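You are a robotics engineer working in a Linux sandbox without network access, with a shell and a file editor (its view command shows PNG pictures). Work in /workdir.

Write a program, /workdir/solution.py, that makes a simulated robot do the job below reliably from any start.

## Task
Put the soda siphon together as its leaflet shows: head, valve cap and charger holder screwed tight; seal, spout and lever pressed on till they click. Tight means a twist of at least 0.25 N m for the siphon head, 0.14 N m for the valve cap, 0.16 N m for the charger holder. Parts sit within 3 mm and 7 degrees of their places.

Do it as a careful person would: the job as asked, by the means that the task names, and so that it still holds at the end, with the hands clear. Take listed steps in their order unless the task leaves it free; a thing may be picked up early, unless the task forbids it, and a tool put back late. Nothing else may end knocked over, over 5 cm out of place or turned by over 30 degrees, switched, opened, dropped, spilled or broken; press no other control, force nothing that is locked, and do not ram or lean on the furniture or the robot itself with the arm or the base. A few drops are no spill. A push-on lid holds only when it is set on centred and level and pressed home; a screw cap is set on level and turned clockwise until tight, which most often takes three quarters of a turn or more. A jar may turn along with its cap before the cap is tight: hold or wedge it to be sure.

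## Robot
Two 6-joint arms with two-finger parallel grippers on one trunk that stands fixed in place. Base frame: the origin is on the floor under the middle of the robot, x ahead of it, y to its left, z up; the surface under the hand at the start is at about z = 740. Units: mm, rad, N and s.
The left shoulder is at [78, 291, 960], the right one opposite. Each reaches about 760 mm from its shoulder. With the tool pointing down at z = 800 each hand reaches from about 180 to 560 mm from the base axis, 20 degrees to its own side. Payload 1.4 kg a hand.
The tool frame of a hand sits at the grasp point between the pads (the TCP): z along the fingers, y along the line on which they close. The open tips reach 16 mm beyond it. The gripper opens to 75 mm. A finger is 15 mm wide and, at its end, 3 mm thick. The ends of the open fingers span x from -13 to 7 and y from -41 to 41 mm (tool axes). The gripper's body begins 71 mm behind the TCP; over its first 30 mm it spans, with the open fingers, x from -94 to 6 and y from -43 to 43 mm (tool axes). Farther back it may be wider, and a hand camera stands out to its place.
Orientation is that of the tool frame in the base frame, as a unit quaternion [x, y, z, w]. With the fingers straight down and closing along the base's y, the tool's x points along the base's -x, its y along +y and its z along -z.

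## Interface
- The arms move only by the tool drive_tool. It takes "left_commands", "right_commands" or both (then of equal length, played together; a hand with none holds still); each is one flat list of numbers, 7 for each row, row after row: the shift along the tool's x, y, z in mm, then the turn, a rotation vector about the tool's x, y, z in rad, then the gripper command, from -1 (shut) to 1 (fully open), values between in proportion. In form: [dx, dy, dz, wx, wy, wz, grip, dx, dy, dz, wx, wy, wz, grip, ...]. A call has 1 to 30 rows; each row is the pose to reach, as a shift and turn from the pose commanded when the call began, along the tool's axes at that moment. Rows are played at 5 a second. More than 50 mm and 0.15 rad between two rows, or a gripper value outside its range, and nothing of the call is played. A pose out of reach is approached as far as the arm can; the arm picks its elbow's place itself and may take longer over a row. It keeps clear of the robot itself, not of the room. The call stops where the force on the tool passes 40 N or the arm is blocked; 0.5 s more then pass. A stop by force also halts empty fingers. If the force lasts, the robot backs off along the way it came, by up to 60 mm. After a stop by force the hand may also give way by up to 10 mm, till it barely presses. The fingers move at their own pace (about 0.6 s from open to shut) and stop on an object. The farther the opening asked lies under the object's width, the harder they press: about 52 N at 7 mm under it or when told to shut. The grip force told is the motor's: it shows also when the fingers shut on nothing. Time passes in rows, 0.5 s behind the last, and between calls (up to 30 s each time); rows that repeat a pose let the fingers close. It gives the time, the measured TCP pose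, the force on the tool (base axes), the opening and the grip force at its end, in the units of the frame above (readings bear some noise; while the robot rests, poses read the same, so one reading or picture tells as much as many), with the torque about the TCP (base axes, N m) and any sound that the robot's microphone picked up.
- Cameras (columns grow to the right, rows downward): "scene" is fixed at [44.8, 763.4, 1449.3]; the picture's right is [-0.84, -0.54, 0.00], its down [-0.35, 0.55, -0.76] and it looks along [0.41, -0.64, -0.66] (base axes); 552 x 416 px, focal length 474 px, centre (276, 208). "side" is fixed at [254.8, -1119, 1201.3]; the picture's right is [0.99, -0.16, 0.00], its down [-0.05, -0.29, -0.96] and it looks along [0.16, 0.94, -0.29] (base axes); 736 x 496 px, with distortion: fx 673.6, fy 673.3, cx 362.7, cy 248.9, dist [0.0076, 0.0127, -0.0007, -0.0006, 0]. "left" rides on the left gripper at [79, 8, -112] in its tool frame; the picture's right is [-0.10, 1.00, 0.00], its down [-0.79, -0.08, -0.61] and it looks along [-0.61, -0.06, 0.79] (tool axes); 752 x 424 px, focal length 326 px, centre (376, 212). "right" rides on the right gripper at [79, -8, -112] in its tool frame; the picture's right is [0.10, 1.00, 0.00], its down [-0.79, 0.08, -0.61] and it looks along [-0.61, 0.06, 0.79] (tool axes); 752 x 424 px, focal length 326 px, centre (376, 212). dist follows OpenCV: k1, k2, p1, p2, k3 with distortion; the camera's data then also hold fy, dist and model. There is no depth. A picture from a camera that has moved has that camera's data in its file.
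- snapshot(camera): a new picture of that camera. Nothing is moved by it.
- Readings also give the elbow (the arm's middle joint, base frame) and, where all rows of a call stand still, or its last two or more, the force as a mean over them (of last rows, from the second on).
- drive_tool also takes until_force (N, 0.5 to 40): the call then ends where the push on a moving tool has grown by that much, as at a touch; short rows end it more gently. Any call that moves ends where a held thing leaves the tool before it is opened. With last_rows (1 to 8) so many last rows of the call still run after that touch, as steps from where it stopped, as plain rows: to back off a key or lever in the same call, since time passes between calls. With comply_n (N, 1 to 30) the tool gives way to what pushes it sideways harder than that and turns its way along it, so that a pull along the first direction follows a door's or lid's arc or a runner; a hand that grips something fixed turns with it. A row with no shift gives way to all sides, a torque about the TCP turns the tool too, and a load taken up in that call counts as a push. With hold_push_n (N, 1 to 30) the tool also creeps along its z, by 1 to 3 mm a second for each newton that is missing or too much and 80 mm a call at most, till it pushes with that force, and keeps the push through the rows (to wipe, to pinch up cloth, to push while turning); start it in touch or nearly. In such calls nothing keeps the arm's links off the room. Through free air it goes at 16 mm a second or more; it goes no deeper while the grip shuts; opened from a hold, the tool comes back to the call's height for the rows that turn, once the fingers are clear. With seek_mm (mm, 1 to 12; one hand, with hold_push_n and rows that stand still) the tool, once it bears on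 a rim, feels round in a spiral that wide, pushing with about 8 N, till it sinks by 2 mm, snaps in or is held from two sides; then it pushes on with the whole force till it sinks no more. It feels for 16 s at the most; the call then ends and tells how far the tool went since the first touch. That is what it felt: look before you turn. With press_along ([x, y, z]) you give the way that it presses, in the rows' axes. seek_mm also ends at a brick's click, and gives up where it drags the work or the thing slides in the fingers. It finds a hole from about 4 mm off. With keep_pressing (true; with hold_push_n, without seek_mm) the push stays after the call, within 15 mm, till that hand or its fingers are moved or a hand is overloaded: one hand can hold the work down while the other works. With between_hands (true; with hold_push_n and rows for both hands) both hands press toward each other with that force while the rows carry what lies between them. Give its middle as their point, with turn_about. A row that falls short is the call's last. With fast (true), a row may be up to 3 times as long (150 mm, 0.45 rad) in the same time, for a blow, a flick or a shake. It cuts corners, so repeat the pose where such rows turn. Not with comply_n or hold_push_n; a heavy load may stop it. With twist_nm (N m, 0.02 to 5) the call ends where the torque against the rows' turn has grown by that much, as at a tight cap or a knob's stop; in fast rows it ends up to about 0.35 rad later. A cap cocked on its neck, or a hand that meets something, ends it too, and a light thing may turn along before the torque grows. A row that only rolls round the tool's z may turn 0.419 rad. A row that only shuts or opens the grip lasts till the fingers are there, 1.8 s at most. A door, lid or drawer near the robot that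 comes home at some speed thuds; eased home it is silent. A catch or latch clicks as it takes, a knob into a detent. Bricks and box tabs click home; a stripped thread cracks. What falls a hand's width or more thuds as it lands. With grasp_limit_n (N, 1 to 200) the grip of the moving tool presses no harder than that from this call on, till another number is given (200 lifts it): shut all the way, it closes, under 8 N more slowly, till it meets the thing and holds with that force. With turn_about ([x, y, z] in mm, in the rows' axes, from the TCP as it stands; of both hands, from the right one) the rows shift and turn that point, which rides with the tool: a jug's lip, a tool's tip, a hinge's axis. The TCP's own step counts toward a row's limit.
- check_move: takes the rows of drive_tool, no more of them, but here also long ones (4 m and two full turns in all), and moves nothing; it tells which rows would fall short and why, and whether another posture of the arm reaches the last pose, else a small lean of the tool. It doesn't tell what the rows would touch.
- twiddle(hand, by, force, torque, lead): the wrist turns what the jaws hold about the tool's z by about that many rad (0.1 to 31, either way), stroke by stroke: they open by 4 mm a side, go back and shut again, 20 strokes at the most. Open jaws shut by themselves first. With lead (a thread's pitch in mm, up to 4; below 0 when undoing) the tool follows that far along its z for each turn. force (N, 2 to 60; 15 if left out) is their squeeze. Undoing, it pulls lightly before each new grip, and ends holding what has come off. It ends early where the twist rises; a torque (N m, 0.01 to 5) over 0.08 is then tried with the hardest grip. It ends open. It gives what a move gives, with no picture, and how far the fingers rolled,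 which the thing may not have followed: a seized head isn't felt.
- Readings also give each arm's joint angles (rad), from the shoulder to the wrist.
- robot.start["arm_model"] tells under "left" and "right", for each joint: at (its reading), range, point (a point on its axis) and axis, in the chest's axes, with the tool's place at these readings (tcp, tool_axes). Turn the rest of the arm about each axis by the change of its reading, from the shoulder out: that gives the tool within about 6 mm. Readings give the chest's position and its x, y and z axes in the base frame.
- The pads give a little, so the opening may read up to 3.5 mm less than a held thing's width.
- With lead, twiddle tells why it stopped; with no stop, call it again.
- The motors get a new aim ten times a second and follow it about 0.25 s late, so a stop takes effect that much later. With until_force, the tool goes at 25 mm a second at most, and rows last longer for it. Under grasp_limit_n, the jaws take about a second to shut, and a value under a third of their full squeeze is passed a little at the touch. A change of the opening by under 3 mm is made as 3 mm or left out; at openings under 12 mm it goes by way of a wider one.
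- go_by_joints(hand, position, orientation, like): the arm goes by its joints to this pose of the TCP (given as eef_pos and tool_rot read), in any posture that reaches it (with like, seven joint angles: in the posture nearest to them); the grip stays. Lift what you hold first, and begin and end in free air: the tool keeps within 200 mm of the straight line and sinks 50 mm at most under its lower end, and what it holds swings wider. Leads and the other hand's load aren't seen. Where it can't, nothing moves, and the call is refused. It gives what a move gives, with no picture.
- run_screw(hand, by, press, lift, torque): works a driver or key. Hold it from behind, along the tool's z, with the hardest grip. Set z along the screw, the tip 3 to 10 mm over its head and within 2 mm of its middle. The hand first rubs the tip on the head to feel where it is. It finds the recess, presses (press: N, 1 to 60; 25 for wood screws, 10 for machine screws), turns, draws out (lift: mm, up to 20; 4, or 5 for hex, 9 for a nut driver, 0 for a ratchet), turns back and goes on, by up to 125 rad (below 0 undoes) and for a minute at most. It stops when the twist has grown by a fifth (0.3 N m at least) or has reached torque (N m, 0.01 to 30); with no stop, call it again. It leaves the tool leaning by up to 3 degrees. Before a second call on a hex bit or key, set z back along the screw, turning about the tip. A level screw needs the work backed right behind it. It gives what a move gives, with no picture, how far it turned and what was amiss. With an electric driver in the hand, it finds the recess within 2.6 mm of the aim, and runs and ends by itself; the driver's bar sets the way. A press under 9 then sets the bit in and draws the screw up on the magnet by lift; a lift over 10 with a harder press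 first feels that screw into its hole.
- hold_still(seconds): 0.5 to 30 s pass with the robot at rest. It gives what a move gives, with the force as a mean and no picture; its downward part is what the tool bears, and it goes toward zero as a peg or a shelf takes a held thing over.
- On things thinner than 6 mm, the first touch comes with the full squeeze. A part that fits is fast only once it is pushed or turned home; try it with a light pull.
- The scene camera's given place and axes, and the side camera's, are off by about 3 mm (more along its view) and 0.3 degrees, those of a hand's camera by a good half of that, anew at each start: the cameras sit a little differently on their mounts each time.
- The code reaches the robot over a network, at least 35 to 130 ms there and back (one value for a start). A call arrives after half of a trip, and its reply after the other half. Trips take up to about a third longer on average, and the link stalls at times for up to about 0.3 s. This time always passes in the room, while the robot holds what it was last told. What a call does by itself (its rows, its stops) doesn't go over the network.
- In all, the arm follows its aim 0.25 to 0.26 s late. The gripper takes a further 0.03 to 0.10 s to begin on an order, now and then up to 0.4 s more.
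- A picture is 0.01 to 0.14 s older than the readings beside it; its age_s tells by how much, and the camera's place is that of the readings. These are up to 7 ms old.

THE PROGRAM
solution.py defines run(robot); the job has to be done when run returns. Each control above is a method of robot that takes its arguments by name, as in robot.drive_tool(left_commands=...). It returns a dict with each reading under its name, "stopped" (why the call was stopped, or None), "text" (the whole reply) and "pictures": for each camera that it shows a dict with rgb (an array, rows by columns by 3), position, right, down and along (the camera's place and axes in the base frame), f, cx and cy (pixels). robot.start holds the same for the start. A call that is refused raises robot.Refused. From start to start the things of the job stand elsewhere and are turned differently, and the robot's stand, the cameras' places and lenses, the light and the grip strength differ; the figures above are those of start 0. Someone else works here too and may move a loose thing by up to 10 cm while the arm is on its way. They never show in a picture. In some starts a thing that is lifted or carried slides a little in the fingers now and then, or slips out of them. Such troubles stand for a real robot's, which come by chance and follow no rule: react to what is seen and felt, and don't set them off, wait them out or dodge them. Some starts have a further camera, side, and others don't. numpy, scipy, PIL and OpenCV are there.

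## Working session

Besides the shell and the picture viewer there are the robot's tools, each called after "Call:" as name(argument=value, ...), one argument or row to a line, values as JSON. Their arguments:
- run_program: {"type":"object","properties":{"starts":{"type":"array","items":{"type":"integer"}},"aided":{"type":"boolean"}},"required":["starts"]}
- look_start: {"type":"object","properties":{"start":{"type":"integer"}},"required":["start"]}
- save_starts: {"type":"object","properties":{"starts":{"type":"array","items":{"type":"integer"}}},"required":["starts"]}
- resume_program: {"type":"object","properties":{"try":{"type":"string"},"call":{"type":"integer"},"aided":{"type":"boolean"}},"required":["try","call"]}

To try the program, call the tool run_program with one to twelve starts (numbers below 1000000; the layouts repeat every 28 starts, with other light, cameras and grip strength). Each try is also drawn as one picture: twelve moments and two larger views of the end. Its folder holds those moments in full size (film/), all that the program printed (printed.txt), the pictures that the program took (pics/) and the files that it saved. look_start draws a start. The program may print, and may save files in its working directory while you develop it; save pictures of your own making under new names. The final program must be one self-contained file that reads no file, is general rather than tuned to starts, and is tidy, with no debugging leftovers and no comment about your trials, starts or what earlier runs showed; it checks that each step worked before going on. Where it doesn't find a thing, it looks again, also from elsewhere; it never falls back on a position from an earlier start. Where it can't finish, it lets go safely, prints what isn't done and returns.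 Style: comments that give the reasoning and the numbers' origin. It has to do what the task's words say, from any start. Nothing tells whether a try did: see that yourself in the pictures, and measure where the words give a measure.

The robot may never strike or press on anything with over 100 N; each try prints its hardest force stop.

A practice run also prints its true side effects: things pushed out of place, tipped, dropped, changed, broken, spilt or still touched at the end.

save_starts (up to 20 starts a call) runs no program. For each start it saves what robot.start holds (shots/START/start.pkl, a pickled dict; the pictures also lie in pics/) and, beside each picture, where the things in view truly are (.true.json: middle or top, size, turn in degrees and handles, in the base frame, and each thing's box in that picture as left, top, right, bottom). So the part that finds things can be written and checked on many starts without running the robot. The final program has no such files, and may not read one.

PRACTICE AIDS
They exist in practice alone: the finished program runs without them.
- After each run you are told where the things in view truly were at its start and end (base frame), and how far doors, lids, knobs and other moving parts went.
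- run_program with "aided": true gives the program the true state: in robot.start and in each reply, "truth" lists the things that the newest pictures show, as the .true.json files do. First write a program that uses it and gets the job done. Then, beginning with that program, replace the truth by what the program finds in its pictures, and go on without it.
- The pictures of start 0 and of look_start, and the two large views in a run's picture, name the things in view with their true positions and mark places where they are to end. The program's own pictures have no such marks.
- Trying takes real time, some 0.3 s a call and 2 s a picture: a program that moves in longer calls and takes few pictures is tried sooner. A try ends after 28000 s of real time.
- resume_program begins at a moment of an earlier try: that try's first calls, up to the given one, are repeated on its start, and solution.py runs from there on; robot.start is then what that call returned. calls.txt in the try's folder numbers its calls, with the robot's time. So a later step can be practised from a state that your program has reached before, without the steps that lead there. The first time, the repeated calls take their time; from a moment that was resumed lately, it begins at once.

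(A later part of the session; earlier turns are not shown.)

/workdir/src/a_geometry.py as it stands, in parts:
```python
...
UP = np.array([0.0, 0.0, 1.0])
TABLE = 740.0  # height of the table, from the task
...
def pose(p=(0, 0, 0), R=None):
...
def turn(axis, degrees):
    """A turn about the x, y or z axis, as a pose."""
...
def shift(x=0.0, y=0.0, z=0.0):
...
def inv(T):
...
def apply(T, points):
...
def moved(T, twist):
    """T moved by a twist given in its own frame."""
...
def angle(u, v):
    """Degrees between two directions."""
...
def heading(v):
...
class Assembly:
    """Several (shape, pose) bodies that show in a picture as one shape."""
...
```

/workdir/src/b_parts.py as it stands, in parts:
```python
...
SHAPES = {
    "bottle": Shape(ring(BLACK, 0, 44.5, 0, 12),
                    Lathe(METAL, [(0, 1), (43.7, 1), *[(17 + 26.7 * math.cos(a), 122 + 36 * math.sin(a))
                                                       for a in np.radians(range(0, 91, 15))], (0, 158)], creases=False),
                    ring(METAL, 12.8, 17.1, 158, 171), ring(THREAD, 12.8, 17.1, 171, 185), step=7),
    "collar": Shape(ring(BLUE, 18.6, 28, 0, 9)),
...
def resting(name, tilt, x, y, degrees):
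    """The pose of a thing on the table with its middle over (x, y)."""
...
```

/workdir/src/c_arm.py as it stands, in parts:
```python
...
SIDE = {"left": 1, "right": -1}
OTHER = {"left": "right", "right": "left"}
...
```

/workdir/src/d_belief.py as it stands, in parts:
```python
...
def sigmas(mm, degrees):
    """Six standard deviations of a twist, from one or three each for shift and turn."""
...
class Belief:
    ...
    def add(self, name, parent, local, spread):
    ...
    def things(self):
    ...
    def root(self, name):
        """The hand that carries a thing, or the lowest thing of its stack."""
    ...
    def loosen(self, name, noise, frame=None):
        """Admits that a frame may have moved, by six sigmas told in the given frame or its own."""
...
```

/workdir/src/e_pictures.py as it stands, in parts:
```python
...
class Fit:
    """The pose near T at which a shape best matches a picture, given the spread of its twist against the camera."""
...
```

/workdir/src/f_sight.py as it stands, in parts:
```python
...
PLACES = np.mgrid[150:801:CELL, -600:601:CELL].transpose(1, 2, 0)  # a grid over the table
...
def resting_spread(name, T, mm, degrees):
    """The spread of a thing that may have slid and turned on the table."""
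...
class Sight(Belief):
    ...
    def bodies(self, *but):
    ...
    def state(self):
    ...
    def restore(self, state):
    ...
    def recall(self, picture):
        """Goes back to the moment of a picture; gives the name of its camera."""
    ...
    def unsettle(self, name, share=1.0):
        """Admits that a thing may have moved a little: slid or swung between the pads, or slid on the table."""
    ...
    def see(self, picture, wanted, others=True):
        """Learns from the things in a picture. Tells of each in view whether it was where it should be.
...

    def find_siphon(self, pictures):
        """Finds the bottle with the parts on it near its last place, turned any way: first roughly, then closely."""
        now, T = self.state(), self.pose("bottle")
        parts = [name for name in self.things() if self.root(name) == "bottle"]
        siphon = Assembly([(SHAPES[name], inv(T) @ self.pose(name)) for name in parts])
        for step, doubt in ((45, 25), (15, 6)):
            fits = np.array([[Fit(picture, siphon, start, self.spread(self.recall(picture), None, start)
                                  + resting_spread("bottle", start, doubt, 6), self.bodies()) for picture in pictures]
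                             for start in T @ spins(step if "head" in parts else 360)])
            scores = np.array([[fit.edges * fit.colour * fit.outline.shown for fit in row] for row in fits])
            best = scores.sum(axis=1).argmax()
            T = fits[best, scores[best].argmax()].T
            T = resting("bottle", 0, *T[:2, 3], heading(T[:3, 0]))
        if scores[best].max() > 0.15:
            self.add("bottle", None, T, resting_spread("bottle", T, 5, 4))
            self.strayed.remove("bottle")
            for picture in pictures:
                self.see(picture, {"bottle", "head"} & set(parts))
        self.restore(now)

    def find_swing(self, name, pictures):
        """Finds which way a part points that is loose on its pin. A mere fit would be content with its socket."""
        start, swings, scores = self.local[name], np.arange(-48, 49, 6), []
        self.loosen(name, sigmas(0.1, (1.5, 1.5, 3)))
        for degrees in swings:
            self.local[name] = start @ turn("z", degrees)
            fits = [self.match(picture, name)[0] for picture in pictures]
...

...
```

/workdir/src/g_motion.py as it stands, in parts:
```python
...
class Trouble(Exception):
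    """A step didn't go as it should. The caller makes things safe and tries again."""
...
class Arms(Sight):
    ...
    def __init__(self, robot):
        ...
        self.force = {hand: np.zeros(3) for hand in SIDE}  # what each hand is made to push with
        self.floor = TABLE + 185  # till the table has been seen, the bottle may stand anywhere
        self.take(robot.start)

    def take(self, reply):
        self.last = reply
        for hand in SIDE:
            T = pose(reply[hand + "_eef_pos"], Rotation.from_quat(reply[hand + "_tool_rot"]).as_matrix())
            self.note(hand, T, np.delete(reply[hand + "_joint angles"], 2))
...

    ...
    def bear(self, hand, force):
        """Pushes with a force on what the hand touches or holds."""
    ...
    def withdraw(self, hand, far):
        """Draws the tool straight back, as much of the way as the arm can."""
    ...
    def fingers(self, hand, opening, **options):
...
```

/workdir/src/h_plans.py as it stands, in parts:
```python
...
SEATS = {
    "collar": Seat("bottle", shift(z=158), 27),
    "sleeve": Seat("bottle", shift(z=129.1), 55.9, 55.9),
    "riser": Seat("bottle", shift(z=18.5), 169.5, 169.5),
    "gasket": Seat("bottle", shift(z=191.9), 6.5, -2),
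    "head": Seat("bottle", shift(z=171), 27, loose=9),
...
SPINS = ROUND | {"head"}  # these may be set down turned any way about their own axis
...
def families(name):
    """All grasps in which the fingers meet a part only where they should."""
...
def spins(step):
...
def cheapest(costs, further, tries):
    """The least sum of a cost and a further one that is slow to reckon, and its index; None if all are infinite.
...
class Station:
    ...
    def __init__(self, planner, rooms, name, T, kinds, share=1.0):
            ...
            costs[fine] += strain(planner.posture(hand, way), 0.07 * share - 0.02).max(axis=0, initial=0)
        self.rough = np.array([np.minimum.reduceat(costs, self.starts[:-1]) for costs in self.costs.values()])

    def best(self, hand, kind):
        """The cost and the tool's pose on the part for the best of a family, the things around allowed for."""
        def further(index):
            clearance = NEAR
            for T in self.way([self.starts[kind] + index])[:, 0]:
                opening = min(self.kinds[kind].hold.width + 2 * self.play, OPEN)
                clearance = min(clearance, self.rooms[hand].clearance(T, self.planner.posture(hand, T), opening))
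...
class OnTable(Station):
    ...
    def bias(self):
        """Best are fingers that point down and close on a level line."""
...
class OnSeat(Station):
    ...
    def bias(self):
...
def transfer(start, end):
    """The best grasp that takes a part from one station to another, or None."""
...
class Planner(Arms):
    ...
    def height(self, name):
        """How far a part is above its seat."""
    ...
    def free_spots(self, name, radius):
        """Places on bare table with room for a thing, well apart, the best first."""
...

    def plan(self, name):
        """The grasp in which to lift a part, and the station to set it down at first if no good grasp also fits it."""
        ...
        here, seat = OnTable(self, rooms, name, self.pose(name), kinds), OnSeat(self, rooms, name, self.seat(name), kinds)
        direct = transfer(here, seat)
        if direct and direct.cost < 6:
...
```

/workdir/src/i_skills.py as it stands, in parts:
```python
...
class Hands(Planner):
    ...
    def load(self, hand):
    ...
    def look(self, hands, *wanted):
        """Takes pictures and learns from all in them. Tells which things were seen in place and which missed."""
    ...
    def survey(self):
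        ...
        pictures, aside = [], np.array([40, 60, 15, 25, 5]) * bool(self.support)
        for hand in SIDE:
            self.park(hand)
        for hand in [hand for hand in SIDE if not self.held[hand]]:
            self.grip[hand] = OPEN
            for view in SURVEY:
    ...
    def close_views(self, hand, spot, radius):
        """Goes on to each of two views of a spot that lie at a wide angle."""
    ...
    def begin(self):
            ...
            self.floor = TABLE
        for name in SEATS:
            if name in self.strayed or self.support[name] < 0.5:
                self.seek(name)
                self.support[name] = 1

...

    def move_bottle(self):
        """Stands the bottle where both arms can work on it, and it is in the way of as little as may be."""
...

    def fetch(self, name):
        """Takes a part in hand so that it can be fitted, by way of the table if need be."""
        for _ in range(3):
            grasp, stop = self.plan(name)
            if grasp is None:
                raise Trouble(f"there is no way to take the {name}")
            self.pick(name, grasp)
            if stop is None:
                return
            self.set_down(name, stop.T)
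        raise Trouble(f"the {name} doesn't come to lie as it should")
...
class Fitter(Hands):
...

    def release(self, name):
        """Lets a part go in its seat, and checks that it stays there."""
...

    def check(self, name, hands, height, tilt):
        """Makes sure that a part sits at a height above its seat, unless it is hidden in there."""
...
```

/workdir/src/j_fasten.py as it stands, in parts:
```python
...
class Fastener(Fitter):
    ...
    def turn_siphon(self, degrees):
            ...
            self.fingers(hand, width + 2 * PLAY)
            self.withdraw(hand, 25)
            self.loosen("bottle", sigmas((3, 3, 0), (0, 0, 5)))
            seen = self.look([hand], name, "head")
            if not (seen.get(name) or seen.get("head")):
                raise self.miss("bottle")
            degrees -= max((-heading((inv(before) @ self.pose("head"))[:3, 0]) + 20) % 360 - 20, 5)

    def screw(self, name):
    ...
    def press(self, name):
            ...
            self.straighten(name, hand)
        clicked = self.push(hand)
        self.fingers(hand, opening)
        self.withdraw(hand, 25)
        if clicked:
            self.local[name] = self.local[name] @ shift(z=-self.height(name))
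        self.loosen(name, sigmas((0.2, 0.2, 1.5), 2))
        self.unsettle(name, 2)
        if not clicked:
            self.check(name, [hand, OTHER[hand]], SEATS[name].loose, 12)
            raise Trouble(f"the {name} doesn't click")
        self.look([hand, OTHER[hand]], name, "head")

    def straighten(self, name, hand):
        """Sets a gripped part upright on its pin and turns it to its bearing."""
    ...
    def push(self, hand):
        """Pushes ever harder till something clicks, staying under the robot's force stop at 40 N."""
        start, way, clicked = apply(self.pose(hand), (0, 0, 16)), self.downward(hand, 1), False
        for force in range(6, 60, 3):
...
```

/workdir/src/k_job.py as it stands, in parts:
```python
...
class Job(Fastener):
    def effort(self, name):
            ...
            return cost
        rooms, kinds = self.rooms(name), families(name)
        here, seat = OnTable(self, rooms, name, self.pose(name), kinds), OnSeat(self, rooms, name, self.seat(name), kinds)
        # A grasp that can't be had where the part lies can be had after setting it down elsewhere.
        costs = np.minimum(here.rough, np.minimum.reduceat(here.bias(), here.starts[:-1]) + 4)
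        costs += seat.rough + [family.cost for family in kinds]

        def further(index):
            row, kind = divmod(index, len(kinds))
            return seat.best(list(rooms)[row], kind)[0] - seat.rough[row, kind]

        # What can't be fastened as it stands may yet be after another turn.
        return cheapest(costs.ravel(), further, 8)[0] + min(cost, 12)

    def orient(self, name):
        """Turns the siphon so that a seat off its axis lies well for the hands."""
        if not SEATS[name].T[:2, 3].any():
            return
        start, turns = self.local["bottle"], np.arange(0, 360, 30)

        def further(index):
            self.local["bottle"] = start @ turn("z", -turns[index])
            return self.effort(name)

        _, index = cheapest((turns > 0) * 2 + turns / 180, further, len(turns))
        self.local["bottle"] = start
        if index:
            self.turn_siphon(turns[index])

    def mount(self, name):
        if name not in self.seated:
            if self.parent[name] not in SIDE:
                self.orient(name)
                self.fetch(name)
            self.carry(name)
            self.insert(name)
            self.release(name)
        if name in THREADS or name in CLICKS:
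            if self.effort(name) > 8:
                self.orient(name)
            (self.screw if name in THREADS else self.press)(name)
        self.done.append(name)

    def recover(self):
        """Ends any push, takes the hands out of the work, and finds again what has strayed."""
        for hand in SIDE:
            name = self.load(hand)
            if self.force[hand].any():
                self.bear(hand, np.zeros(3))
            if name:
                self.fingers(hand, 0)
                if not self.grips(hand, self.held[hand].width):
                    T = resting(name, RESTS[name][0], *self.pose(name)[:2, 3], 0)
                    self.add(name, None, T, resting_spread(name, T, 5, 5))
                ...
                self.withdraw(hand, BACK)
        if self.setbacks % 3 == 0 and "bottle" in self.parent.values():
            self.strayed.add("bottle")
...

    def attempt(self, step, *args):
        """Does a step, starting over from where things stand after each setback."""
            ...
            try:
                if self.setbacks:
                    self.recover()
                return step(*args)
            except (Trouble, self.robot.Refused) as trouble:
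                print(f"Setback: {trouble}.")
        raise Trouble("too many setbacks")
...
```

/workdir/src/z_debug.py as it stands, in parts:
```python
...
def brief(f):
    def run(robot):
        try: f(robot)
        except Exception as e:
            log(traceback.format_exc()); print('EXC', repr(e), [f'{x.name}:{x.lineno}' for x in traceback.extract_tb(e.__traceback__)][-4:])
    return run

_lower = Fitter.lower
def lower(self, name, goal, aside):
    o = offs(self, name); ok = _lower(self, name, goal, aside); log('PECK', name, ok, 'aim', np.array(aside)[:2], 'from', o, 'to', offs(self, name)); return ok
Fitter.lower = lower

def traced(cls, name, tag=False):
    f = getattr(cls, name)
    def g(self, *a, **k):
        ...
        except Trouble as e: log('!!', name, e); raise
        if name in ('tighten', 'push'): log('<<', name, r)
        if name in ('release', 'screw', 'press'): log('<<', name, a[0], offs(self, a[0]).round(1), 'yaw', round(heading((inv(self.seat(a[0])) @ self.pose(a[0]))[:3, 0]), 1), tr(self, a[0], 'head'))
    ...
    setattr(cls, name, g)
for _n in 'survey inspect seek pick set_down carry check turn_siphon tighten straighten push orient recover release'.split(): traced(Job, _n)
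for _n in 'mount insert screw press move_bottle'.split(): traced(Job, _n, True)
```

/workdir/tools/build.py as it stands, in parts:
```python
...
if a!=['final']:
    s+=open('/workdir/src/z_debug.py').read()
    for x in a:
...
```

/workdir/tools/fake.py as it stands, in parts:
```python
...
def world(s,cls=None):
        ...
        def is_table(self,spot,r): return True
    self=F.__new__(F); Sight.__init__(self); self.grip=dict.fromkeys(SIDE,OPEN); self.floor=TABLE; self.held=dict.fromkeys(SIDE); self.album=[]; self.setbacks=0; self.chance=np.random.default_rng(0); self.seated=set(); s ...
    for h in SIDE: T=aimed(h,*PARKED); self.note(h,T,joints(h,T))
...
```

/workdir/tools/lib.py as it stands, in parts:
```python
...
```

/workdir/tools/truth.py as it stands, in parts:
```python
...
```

```bash
cd /workdir && cp -r src /tmp/src_bak5 && cat > /tmp/e1.py <<'EOF'
exec(open('/workdir/tools/ed.py').read())
# clicks are remembered wherever they are heard
sub('g_motion.py','''        self.floor = TABLE + 185  # till the table has been seen, the bottle may stand anywhere
''','''        self.floor = TABLE + 185  # till the table has been seen, the bottle may stand anywhere
        self.clicked = False
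''')
sub('g_motion.py','''        self.last = reply
''','''        self.last = reply
        self.clicked |= any(sound in reply.get("heard", "") for sound in ("snap", "click"))
''')
# plan with smaller margins where full ones leave no way
between('h_plans.py','    def plan(self, name):','        direct = transfer(here, seat)','''    def plan(self, name, share=1.0):
        """The grasp in which to lift a part, and the station to set it down at first if no good grasp also fits it."""
        rooms, kinds = self.rooms(), families(name)
        here = OnTable(self, rooms, name, self.pose(name), kinds, share)
        seat = OnSeat(self, rooms, name, self.seat(name), kinds, share)
''')
sub('h_plans.py','''        self.rough = np.array([np.minimum.reduceat(costs, self.starts[:-1]) for costs in self.costs.values()])
''','''        self.rough = np.array([np.minimum.reduceat(costs, self.starts[:-1]) for costs in self.costs.values()])

    def least(self, extra=0.0):
        """The cost of the best grasp of all, given extra costs by hand and family."""
        hands, count = list(self.rooms), len(self.kinds)
        return cheapest((self.rough + extra + [family.cost for family in self.kinds]).ravel(), lambda index: (
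            self.best(hands[index // count], index % count)[0] - self.rough.flat[index]), 8)[0]
''')
between('i_skills.py','    def move_bottle(self):','    def fetch(self, name):','''    def hemmed(self, spot):
        """How many of the parts round a spot no hand could take, each in its turn, if the bottle stood there."""
        start, names, count = self.local["bottle"], list(SEATS), 0
        self.local["bottle"] = shift(*spot, TABLE)
        for k, name in enumerate(names):
            if math.dist(self.pose(name)[:2, 3], spot) < 250:
                count += OnTable(self, self.rooms(*names[:k]), name, self.pose(name), families(name)).least() > 7
        self.local["bottle"] = start
        return count

    def move_bottle(self):
        """Stands the bottle where both arms can work on it, and it is in the way of as little as may be."""
        if self.parent["bottle"]:
            return self.set_down("bottle")
        rooms, kinds = self.rooms(), families("bottle")
        here = OnTable(self, rooms, "bottle", self.pose("bottle"), kinds)
        for spot in sorted(itertools.islice(self.free_spots("bottle", 45), 4), key=self.hemmed):
            if np.linalg.norm(spot - here.T[:2, 3]) < 25:
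                return
            there = OnTable(self, rooms, "bottle", shift(*spot, TABLE), kinds)
            if grasp := transfer(here, there):
                self.pick("bottle", grasp)
                return self.set_down("bottle", there.T)

''')
sub('i_skills.py','''            grasp, stop = self.plan(name)
            if grasp is None:
                raise Trouble(f"there is no way to take the {name}")
''','''            grasp, stop = self.plan(name)
            if grasp is None:
                grasp, stop = self.plan(name, 0.45)
            if grasp is None:
                self.strayed.add(name)  # it may not lie quite as it seemed to
                raise Trouble(f"there is no way to take the {name}")
''')
between('i_skills.py','    def release(self, name):','    def check(self, name','''    def proud(self, name):
        """How far above its seat a part stands that has been set on but not yet fastened."""
        return 0 if name in CLICKS and self.clicked else SEATS[name].loose

    def release(self, name):
        """Lets a part go in its seat, and checks that it stays there."""
        hand = self.parent[name]
        T = self.tool_for(name, self.proud(name)) @ self.local[name]
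        # A spout or lever droops by 6 degrees on its pin, and may swing on it.
        spread = sigmas((0.7, 0.7, 2), (1.5, 1.5, 3) if name in SPINS else (2, 5, 0))
        self.let_go(name, SEATS[name].parent, T, np.diag(spread ** 2), 3)
        self.withdraw(hand, 35)
        self.check(name, [hand, OTHER[hand]])

''')
between('i_skills.py','    def check(self, name',None,'''    def sits(self, name, hands):
        """Whether a part is seen to be set on as it should, or is hidden in its seat."""
        def looks():
            if hands:
                yield hands
                self.loosen(name, sigmas((1.5, 1.5, 5), 5))
                yield hands
            spot = apply(self.seat(name), (0, 0, SEATS[name].entry))
            hand = self.free_hand(spot)
            for _ in self.close_views(hand, spot, 15):
                yield [hand]

        seen = None
        for cameras in looks():
            seen = self.look(cameras, name, SEATS[name].parent).get(name)
            off = inv(self.seat(name)) @ self.pose(name)
            # A part on its way home is no worse off than one that has just been set on.
            if (seen is not False and np.abs(off[:2, 3]).max() < 2.7 and -2.7 < off[2, 3] < self.proud(name) + 2.7
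                    and angle(off[:3, 2], UP) < (5 if name in SPINS else 12)):
                self.seated.add(name)
                return True
        self.seated.discard(name)
        if not seen:
            self.strayed.add(name)
        return False

    def check(self, name, hands):
        if not self.sits(name, hands):
            raise Trouble(f"the {name} doesn't sit as it should")
''')
sub('j_fasten.py','''                self.withdraw(hand, 25)
                return self.check(name, [hand], 0, 4)
            self.look([hand], name, "head")
''','''                self.withdraw(hand, 25)
            self.look([hand], name, "head")
            if tight and self.height(name) < seat.loose / 2:
                return
            if tight:
                raise Trouble(f"the {name} jams before it is home")
''')
between('j_fasten.py','        clicked = self.push(hand)','    def straighten','''        self.push(hand)
        self.fingers(hand, opening)
        self.withdraw(hand, 25)
        if self.clicked:
            self.local[name] = self.local[name] @ shift(z=-self.height(name))
        self.loosen(name, sigmas((0.2, 0.2, 1.5), 2))
        self.unsettle(name, 2)
        if not self.clicked:
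            self.check(name, [hand, OTHER[hand]])
            raise Trouble(f"the {name} doesn't click")
        self.look([hand, OTHER[hand]], name, "head")

''')
between('j_fasten.py','        start, way, clicked = ',None,'''        start, way = apply(self.pose(hand), (0, 0, 16)), self.downward(hand, 1)
        for force in range(6, 60, 3):
            reply = self.bear(hand, force * way)
            slid = np.linalg.norm((apply(self.pose(hand), (0, 0, 16)) - start)[:2]) > 12
            if self.clicked or slid or reply["stopped"] or np.linalg.norm(reply[hand + "_ft_force"]) > 37:
                break
        self.bear(hand, np.zeros(3))
''')
between('k_job.py','        rooms, kinds = self.rooms(name), families(name)','    def recover(self):','''        rooms, kinds = self.rooms(name), families(name)
        here, seat = OnTable(self, rooms, name, self.pose(name), kinds), OnSeat(self, rooms, name, self.seat(name), kinds)
        # A grasp that can't be had where the part lies can be had after setting it down elsewhere,
        # and what can't be fastened as it stands may yet be after another turn.
        return seat.least(np.minimum(here.rough, np.minimum.reduceat(here.bias(), here.starts[:-1]) + 4)) + min(cost, 12)

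    def orient(self, name):
        """Turns the siphon so that a seat off its axis lies well for the hands."""
        if not SEATS[name].T[:2, 3].any():
            return
        start, turns = self.local["bottle"], np.arange(0, 360, 30)

        def turned(index, reckon):
            self.local["bottle"] = start @ turn("z", -turns[index])
            return reckon(name)

        costs = (turns > 0) * 2 + turns / 180 + [turned(index, self.effort) for index in range(len(turns))]
        _, index = cheapest(costs, lambda index: 0 if name in self.seated or turned(index, self.plan)[0] else 50, 6)
        self.local["bottle"] = start
        if index:
            self.turn_siphon(turns[index])

    def mount(self, name):
        if self.parent[name] == SEATS[name].parent and name not in self.seated:
            self.sits(name, [])
        if self.parent[name] in SIDE and self.setbacks % 3 == 2:
            self.set_down(name)  # a new grasp may do better
        if name not in self.seated:
            if self.parent[name] not in SIDE:
                self.orient(name)
                self.fetch(name)
            self.carry(name)
            self.insert(name)
            self.release(name)
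        if name in THREADS or (name in CLICKS and not self.clicked):
            if self.effort(name) > 8:
                self.orient(name)
            (self.screw if name in THREADS else self.press)(name)
        self.done.append(name)

''')
sub('k_job.py','''        for name in SEATS:
            self.attempt(self.mount, name)
''','''        for name in SEATS:
            self.clicked = False
            self.attempt(self.mount, name)
''')
between('k_job.py','def run(robot):',None,'''def run(robot):
    job = Job(robot)
    try:
        job.work()
        print("The siphon is put together.")
    except Trouble:
        print("Not done:", ", ".join(name for name in SEATS if name not in job.done))
    try:
        job.attempt(job.finish)
    except Trouble:
        print("Not done: taking the hands clear.")
''')
sub('k_job.py','''    def recover(self):
        """Ends any push, takes the hands out of the work, and finds again what has strayed."""
''','''    def back_off(self):
        """Ends any push, and takes the hands out of the work."""
''')
between('k_job.py','''        if self.setbacks % 3 == 0 and "bottle" in''','    def attempt(','''
    def recover(self):
        """Finds again what has strayed. Setbacks that go on may come from the siphon having been moved."""
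        if self.setbacks % 3 == 0 and "bottle" in self.parent.values():
            self.strayed.add("bottle")
        for name in self.things():
            if name in self.strayed:
                self.seek(name)

''')
sub('k_job.py','''                if self.setbacks:
                    self.recover()
''','''                if self.setbacks:
                    self.back_off()
                    if step != self.finish:
                        self.recover()
''')
sub('k_job.py','''        for hand in SIDE:
            if name := self.load(hand):
                self.set_down(name)
''','''        self.back_off()
        for hand in SIDE:
            if name := self.load(hand):
                self.set_down(name)
''')
between('f_sight.py','    def find_siphon(self, pictures):','    def find_swing(','''    def find_siphon(self, pictures):
        """Finds the bottle with the parts on it up to 10 cm from its last place, turned any way: roughly, then closely."""
        now, last, found = self.state(), self.pose("bottle"), []
        parts = [name for name in self.things() if self.root(name) == "bottle"]
        siphon = Assembly([(SHAPES[name], inv(last) @ self.pose(name)) for name in parts])
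        for T in [last, *(pose(aside) @ last for aside in 75 * spins(60)[:, :3, 0])]:
            for step, doubt in ((45, 25), (15, 6)):
                fits = np.array([[Fit(picture, siphon, start, self.spread(self.recall(picture), None, start)
                                      + resting_spread("bottle", start, doubt, 6), self.bodies()) for picture in pictures]
                                 for start in T @ spins(step if "head" in parts else 360)])
                scores = np.array([[fit.edges * fit.colour * fit.outline.shown for fit in row] for row in fits])
                best = scores.sum(axis=1).argmax()
                T = fits[best, scores[best].argmax()].T
                T = resting("bottle", 0, *T[:2, 3], heading(T[:3, 0]))
            found.append((scores[best].max(), T))
            if found[-1][0] > 0.25:
                break
        score, T = max(found, key=lambda entry: entry[0])
        if score > 0.15:
            self.add("bottle", None, T, resting_spread("bottle", T, 5, 4))
            self.strayed.remove("bottle")
            for picture in pictures:
                self.see(picture, {"bottle", "head"} & set(parts))
        self.restore(now)

''')
sub('z_debug.py',"if name in ('tighten', 'push'): log('<<', name, r)","if name in ('tighten', 'push', 'sits'): log('<<', name, r, self.clicked)")
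sub('z_debug.py',"set_down carry check turn_siphon","set_down carry sits turn_siphon")
sub('z_debug.py',"orient recover release","orient back_off recover release")
EOF
python /tmp/e1.py && sed -i 's/self.seated=set(); self.done=\[\]/self.clicked=False; self.seated=set(); self.done=[]/' tools/fake.py && python tools/build.py tools/full.py && export OPENBLAS_NUM_THREADS=1 && (timeout 550 python tools/t_plan.py 2 6 0 > /tmp/p1.txt 2>&1 & timeout 550 python tools/t_plan.py 3 1 23 > /tmp/p2.txt 2>&1; wait); cat /tmp/p1.txt /tmp/p2.txt
```

```text
2 [320  50] 0.8 | col l2.4/20 | sle l2.4/20 | ris l4.2/130> l2.5/80 | gas l3.2/10 | hea r2.8/50 e0.7 | pis l2.8/30 | spr l4.0/20 | cap r2.6/20 e0.7 | turn180 | spo NONE e0.4 (31s) | sea r4.2/30 e1.9 | cha l0.9/20 | hol r3.2/90 e2.3 | lev r0.8/90> r2.2/90 e0.3 54
6 [300 -90] 2.2 | col l2.4/20 | sle l2.5/20 | ris l2.5/80 | gas l3.3/20 | hea r2.4/30 e0.7 | pis r2.7/20 | spr l4.1/30 | cap r2.5/20 e0.7 | turn90 | spo r1.5/90> r3.5/60 e0.8 | sea l4.4/40 e1.9 | cha r0.9/20 | hol r1.7/80 e2.0 | turn120 | lev r3.4/90 e0.4 25
0 [270  20] 0.8 | col l2.3/10 | sle l2.2/80 | ris l2.4/120> l2.5/80 | gas l3.1/10 | hea r2.2/20 e0.7 | pis r2.6/20 | spr l4.1/30 | cap r2.5/20 e0.7 | turn60 | spo r5.5/80 e1.4 | sea r3.9/10 e1.9 | cha l0.9/20 | hol l2.2/80 e2.3 | turn150 | lev r3.7/90 e0.0 24
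3 [270 -40] 1.5 | col l2.3/10 | sle l2.4/20 | ris l2.5/80 | gas l3.7/40 | hea l2.2/20 e0.7 | pis l3.2/50 | spr l4.4/30 | cap r2.5/20 e0.7 | turn60 | spo NONE e0.9 (39s) | sea l4.0/20 e1.9 | cha l1.0/30 | hol r3.9/130> l1.6/90 e2.0 | lev r0.8/90> l4.2/90 e1.4 65
1 [300 -20] 1.7 | col NONE | sle r2.4/20 | ris l3.4/60 | gas r3.2/20 | hea r2.2/20 e0.7 | pis r2.6/20 | spr r4.4/40 | cap r2.5/20 e1.0 | turn60 | spo r5.4/80 e1.2 | sea r3.9/10 e1.9 | cha r0.9/20 | hol r1.2/120> l1.5/90 e2.3 | turn150 | lev r3.2/90 e0.0 25
23 [290  10] 1.0 | col l3.4/50 | sle l2.7/40 | ris l0.9/100> l2.5/80 | gas r3.4/10 | hea r2.8/50 e0.7 | pis r2.6/20 | spr r4.0/20 | cap r2.5/20 e1.0 | turn60 | spo r3.5/60 e1.4 | sea r4.2/30 e1.9 | cha NONE (17s) | hol r1.6/80 e2.3 | turn120 | lev r2.3/90 e0.6 41
```

```bash
cd /workdir && cat > tools/t_plan.py <<'EOF'
exec(open('/workdir/tools/fake.py').read())
EDGE={0:230,1:280,2:280,4:320,5:220,6:270,7:310,9:270,10:270,11:370,12:270,15:220,16:220,17:220}
for s in map(int,sys.argv[1:]):
    w=world(s); t0=time.time(); out=[]
    near=min(w.pose(m)[0,3] for m in w.things()); w.vacant=PLACES[...,0]>EDGE.get(s,max(near-70,200))
    def ts(d): w.local['bottle']=w.local['bottle']@turn('z',-d); out.append(f'turn{d}')
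    def pick(m,g): out.append(f'{m[:3]} {g.hand[0]}{g.cost:.1f}/{angle(g.T[:3,2],-UP):.0f}')
    def down(m,T): w.local[m]=T; out[-1]+=f'>{T[:2,3].round()}'
    w.turn_siphon,w.pick,w.set_down=ts,pick,down
    w.move_bottle()
    for m in SEATS:
        if m not in w.parent: out.append(m+' ?'); w.add(m,SEATS[m].parent,SEATS[m].T,np.zeros((6,6))); continue
        t1=time.time(); w.orient(m)
        try: w.fetch(m)
        except Trouble as e: out.append(m+' NONE'); w.strayed.clear()
        w.add(m,SEATS[m].parent,SEATS[m].T@(turn('z',-90) if m=='head' else pose()),np.zeros((6,6))); w.seated.add(m)
        if m in THREADS or m in CLICKS: out[-1]+=f' e{w.effort(m):.1f}'
        out[-1]+=(f' ({time.time()-t1:.0f}s)' if time.time()-t1>25 else ''); w.done.append(m)
    print(s,' | '.join(out),round(time.time()-t0),flush=True)
EOF
export OPENBLAS_NUM_THREADS=1; (timeout 570 python tools/t_plan.py 2 4 11 7 9 > /tmp/p1.txt 2>&1 & timeout 570 python tools/t_plan.py 3 1 23 10 12 > /tmp/p2.txt 2>&1; wait); cat /tmp/p1.txt /tmp/p2.txt
```

```text
2 bot l0.8/10>[350. 160.] | col l2.4/20 | sle l2.4/10 | ris l4.2/130>[400. 250.] | ris l2.7/70 | gas l3.1/10 | hea r2.8/50 e0.7 | pis l3.0/40 | spr l4.0/20 | cap l2.6/30 e0.7 | turn150 | spo l3.3/60 e0.8 | sea r4.4/40 e1.9 | cha l0.9/20 | hol r2.5/100 e2.0 | turn30 | lev r0.8/90>[ 412. -145.] | lev r2.2/90 e0.0 28
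4 bot l1.1/20>[390. -80.] | col l5.1/50 | sle l3.0/50 | ris r3.7/50 | gas l3.5/30 | hea l2.4/30 e1.0 | pis l2.9/30 | spr r4.0/20 | cap l2.6/30 e1.7 | turn210 | spo r3.3/60 e0.4 | sea r4.7/40 e2.8 | cha r1.8/60 | hol r2.2/60 e3.7 | lev r1.8/70>[426.  61.] | lev r2.7/90 e0.7 30
11 bot l2.6/50>[440. 350.] | col l2.2/10 | sle l2.2/80 | ris r5.4/110 | gas l3.2/20 | hea r2.7/40>[452.  -9.] | hea l2.2/20 e0.7 | pis l4.8/60 | spr r1.4/0>[400.   0.] | spr l4.0/20 | cap r1.4/0>[410.   0.] | cap l2.5/20 e1.3 | turn240 | spo l4.3/50 e0.4 | turn150 | sea r1.9/30>[410.   0.] | sea l4.0/20 e1.9 | cha l1.0/30 | hol r1.8/110 e2.3 | turn180 | lev r2.2/90 e0.2 29
7 bot l2.3/50>[380. 190.] | col l2.3/10 | sle l2.4/20 | ris l5.3/70>[495. 292.] | ris l2.5/80 | gas l3.1/10 | hea r2.8/50 e0.7 | pis r3.2/50 | spr l4.0/20 | cap r3.1/50 e0.7 | turn150 | spo l4.1/50 e1.0 | sea l4.2/30 e1.9 | cha r1.9/60 | hol r1.9/100 e2.3 | turn30 | lev r2.2/90 e0.0 28
9 bot l1.7/40>[ 340. -220.] | col r2.6/30 | sle l3.0/50 | ris l2.5/80 | gas l3.8/40 | hea r2.2/20 e0.7 | pis r2.6/20 | spr r4.0/20 | cap r2.5/20 e0.7 | turn120 | spo r3.9/60 e0.7 | sea l4.4/40 e1.9 | cha l1.5/50 | hol r1.8/130>[374.  40.] | hol l1.5/90 e2.3 | turn240 | lev l3.3/90 e0.8 24
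3 bot l1.5/30>[300. -80.] | col l2.4/20 | sle l2.4/20 | ris l2.5/80 | gas l3.7/40 | hea l2.3/20 e0.7 | pis l3.2/50 | spr r4.0/20 | cap r2.5/20 e0.7 | turn90 | spo l3.1/90>[391. -16.] | spo r4.3/80 e0.9 | sea l4.0/20 e1.9 | cha r0.9/20 | hol r3.9/130>[308. 108.] | hol l1.5/90 e2.0 | turn120 | lev r4.8/60>[461.  42.] | lev r4.4/90 e0.3 37
1 bot r1.7/40>[350. -40.] | collar NONE | sle r2.4/20 | ris l3.2/60 | gas r3.2/20 | hea r2.2/20 e1.0 | pis r2.6/20 | spr r4.4/40 | cap r2.5/20 e1.3 | turn210 | spo r3.1/90>[415. 128.] | spo l3.2/90 e0.4 | sea r4.0/20 e2.3 | cha r1.0/30 | hol r1.2/120>[462. -58.] | hol r1.6/90 e3.3 | lev r2.7/90 e0.1 36
23 bot l1.0/20>[390. 380.] | col l3.4/50 | sle l2.7/40 | ris l2.6/80 | gas l3.1/10 | hea r2.9/50>[402. 111.] | hea l2.2/20 e0.7 | pis l3.2/50 | spr r1.4/0>[370.  60.] | spr l4.0/20 | cap l2.8/40 e0.7 | turn120 | spo l5.2/50 e1.0 | sea r1.9/30>[370.  60.] | sea l3.8/10 e1.9 | charger NONE | hol r2.4/100 e2.0 | turn90 | lev r2.2/90 e0.2 36
10 bot l1.3/30>[340.  50.] | col l2.9/40 | sle l2.4/20 | ris l1.1/110>[470.  90.] | ris l2.5/80 | gas l3.2/10 | hea r2.7/40 e0.7 | pis l2.7/20 | spr l4.2/30 | cap r2.6/30 e1.0 | turn180 | spo r3.1/80>[ 431. -146.] | spo r3.9/90 e0.5 | sea r4.4/40 e1.9 | cha l1.0/30 | hol r1.5/120>[ 418. -122.] | hol r1.6/90 e2.3 | lev r0.8/90>[ 381. -166.] | lev r2.2/90 e0.2 32
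12 bot l2.2/50>[340.  20.] | col l2.3/10 | sle l2.4/20 | ris r2.1/120>[ 390. -280.] | ris r2.5/80 | gas l3.2/20 | hea r2.2/20 e1.0 | pis r3.0/40 | spr l4.0/20 | cap l2.5/20 e1.3 | turn180 | spo r2.3/70>[469. -14.] | spo r3.7/90 e0.4 | sea r4.2/30 e1.9 | cha l0.9/20 | hol r1.9/70 e2.7 | lev r0.8/90>[ 381. -196.] | lev r2.3/90 e0.4 28
```

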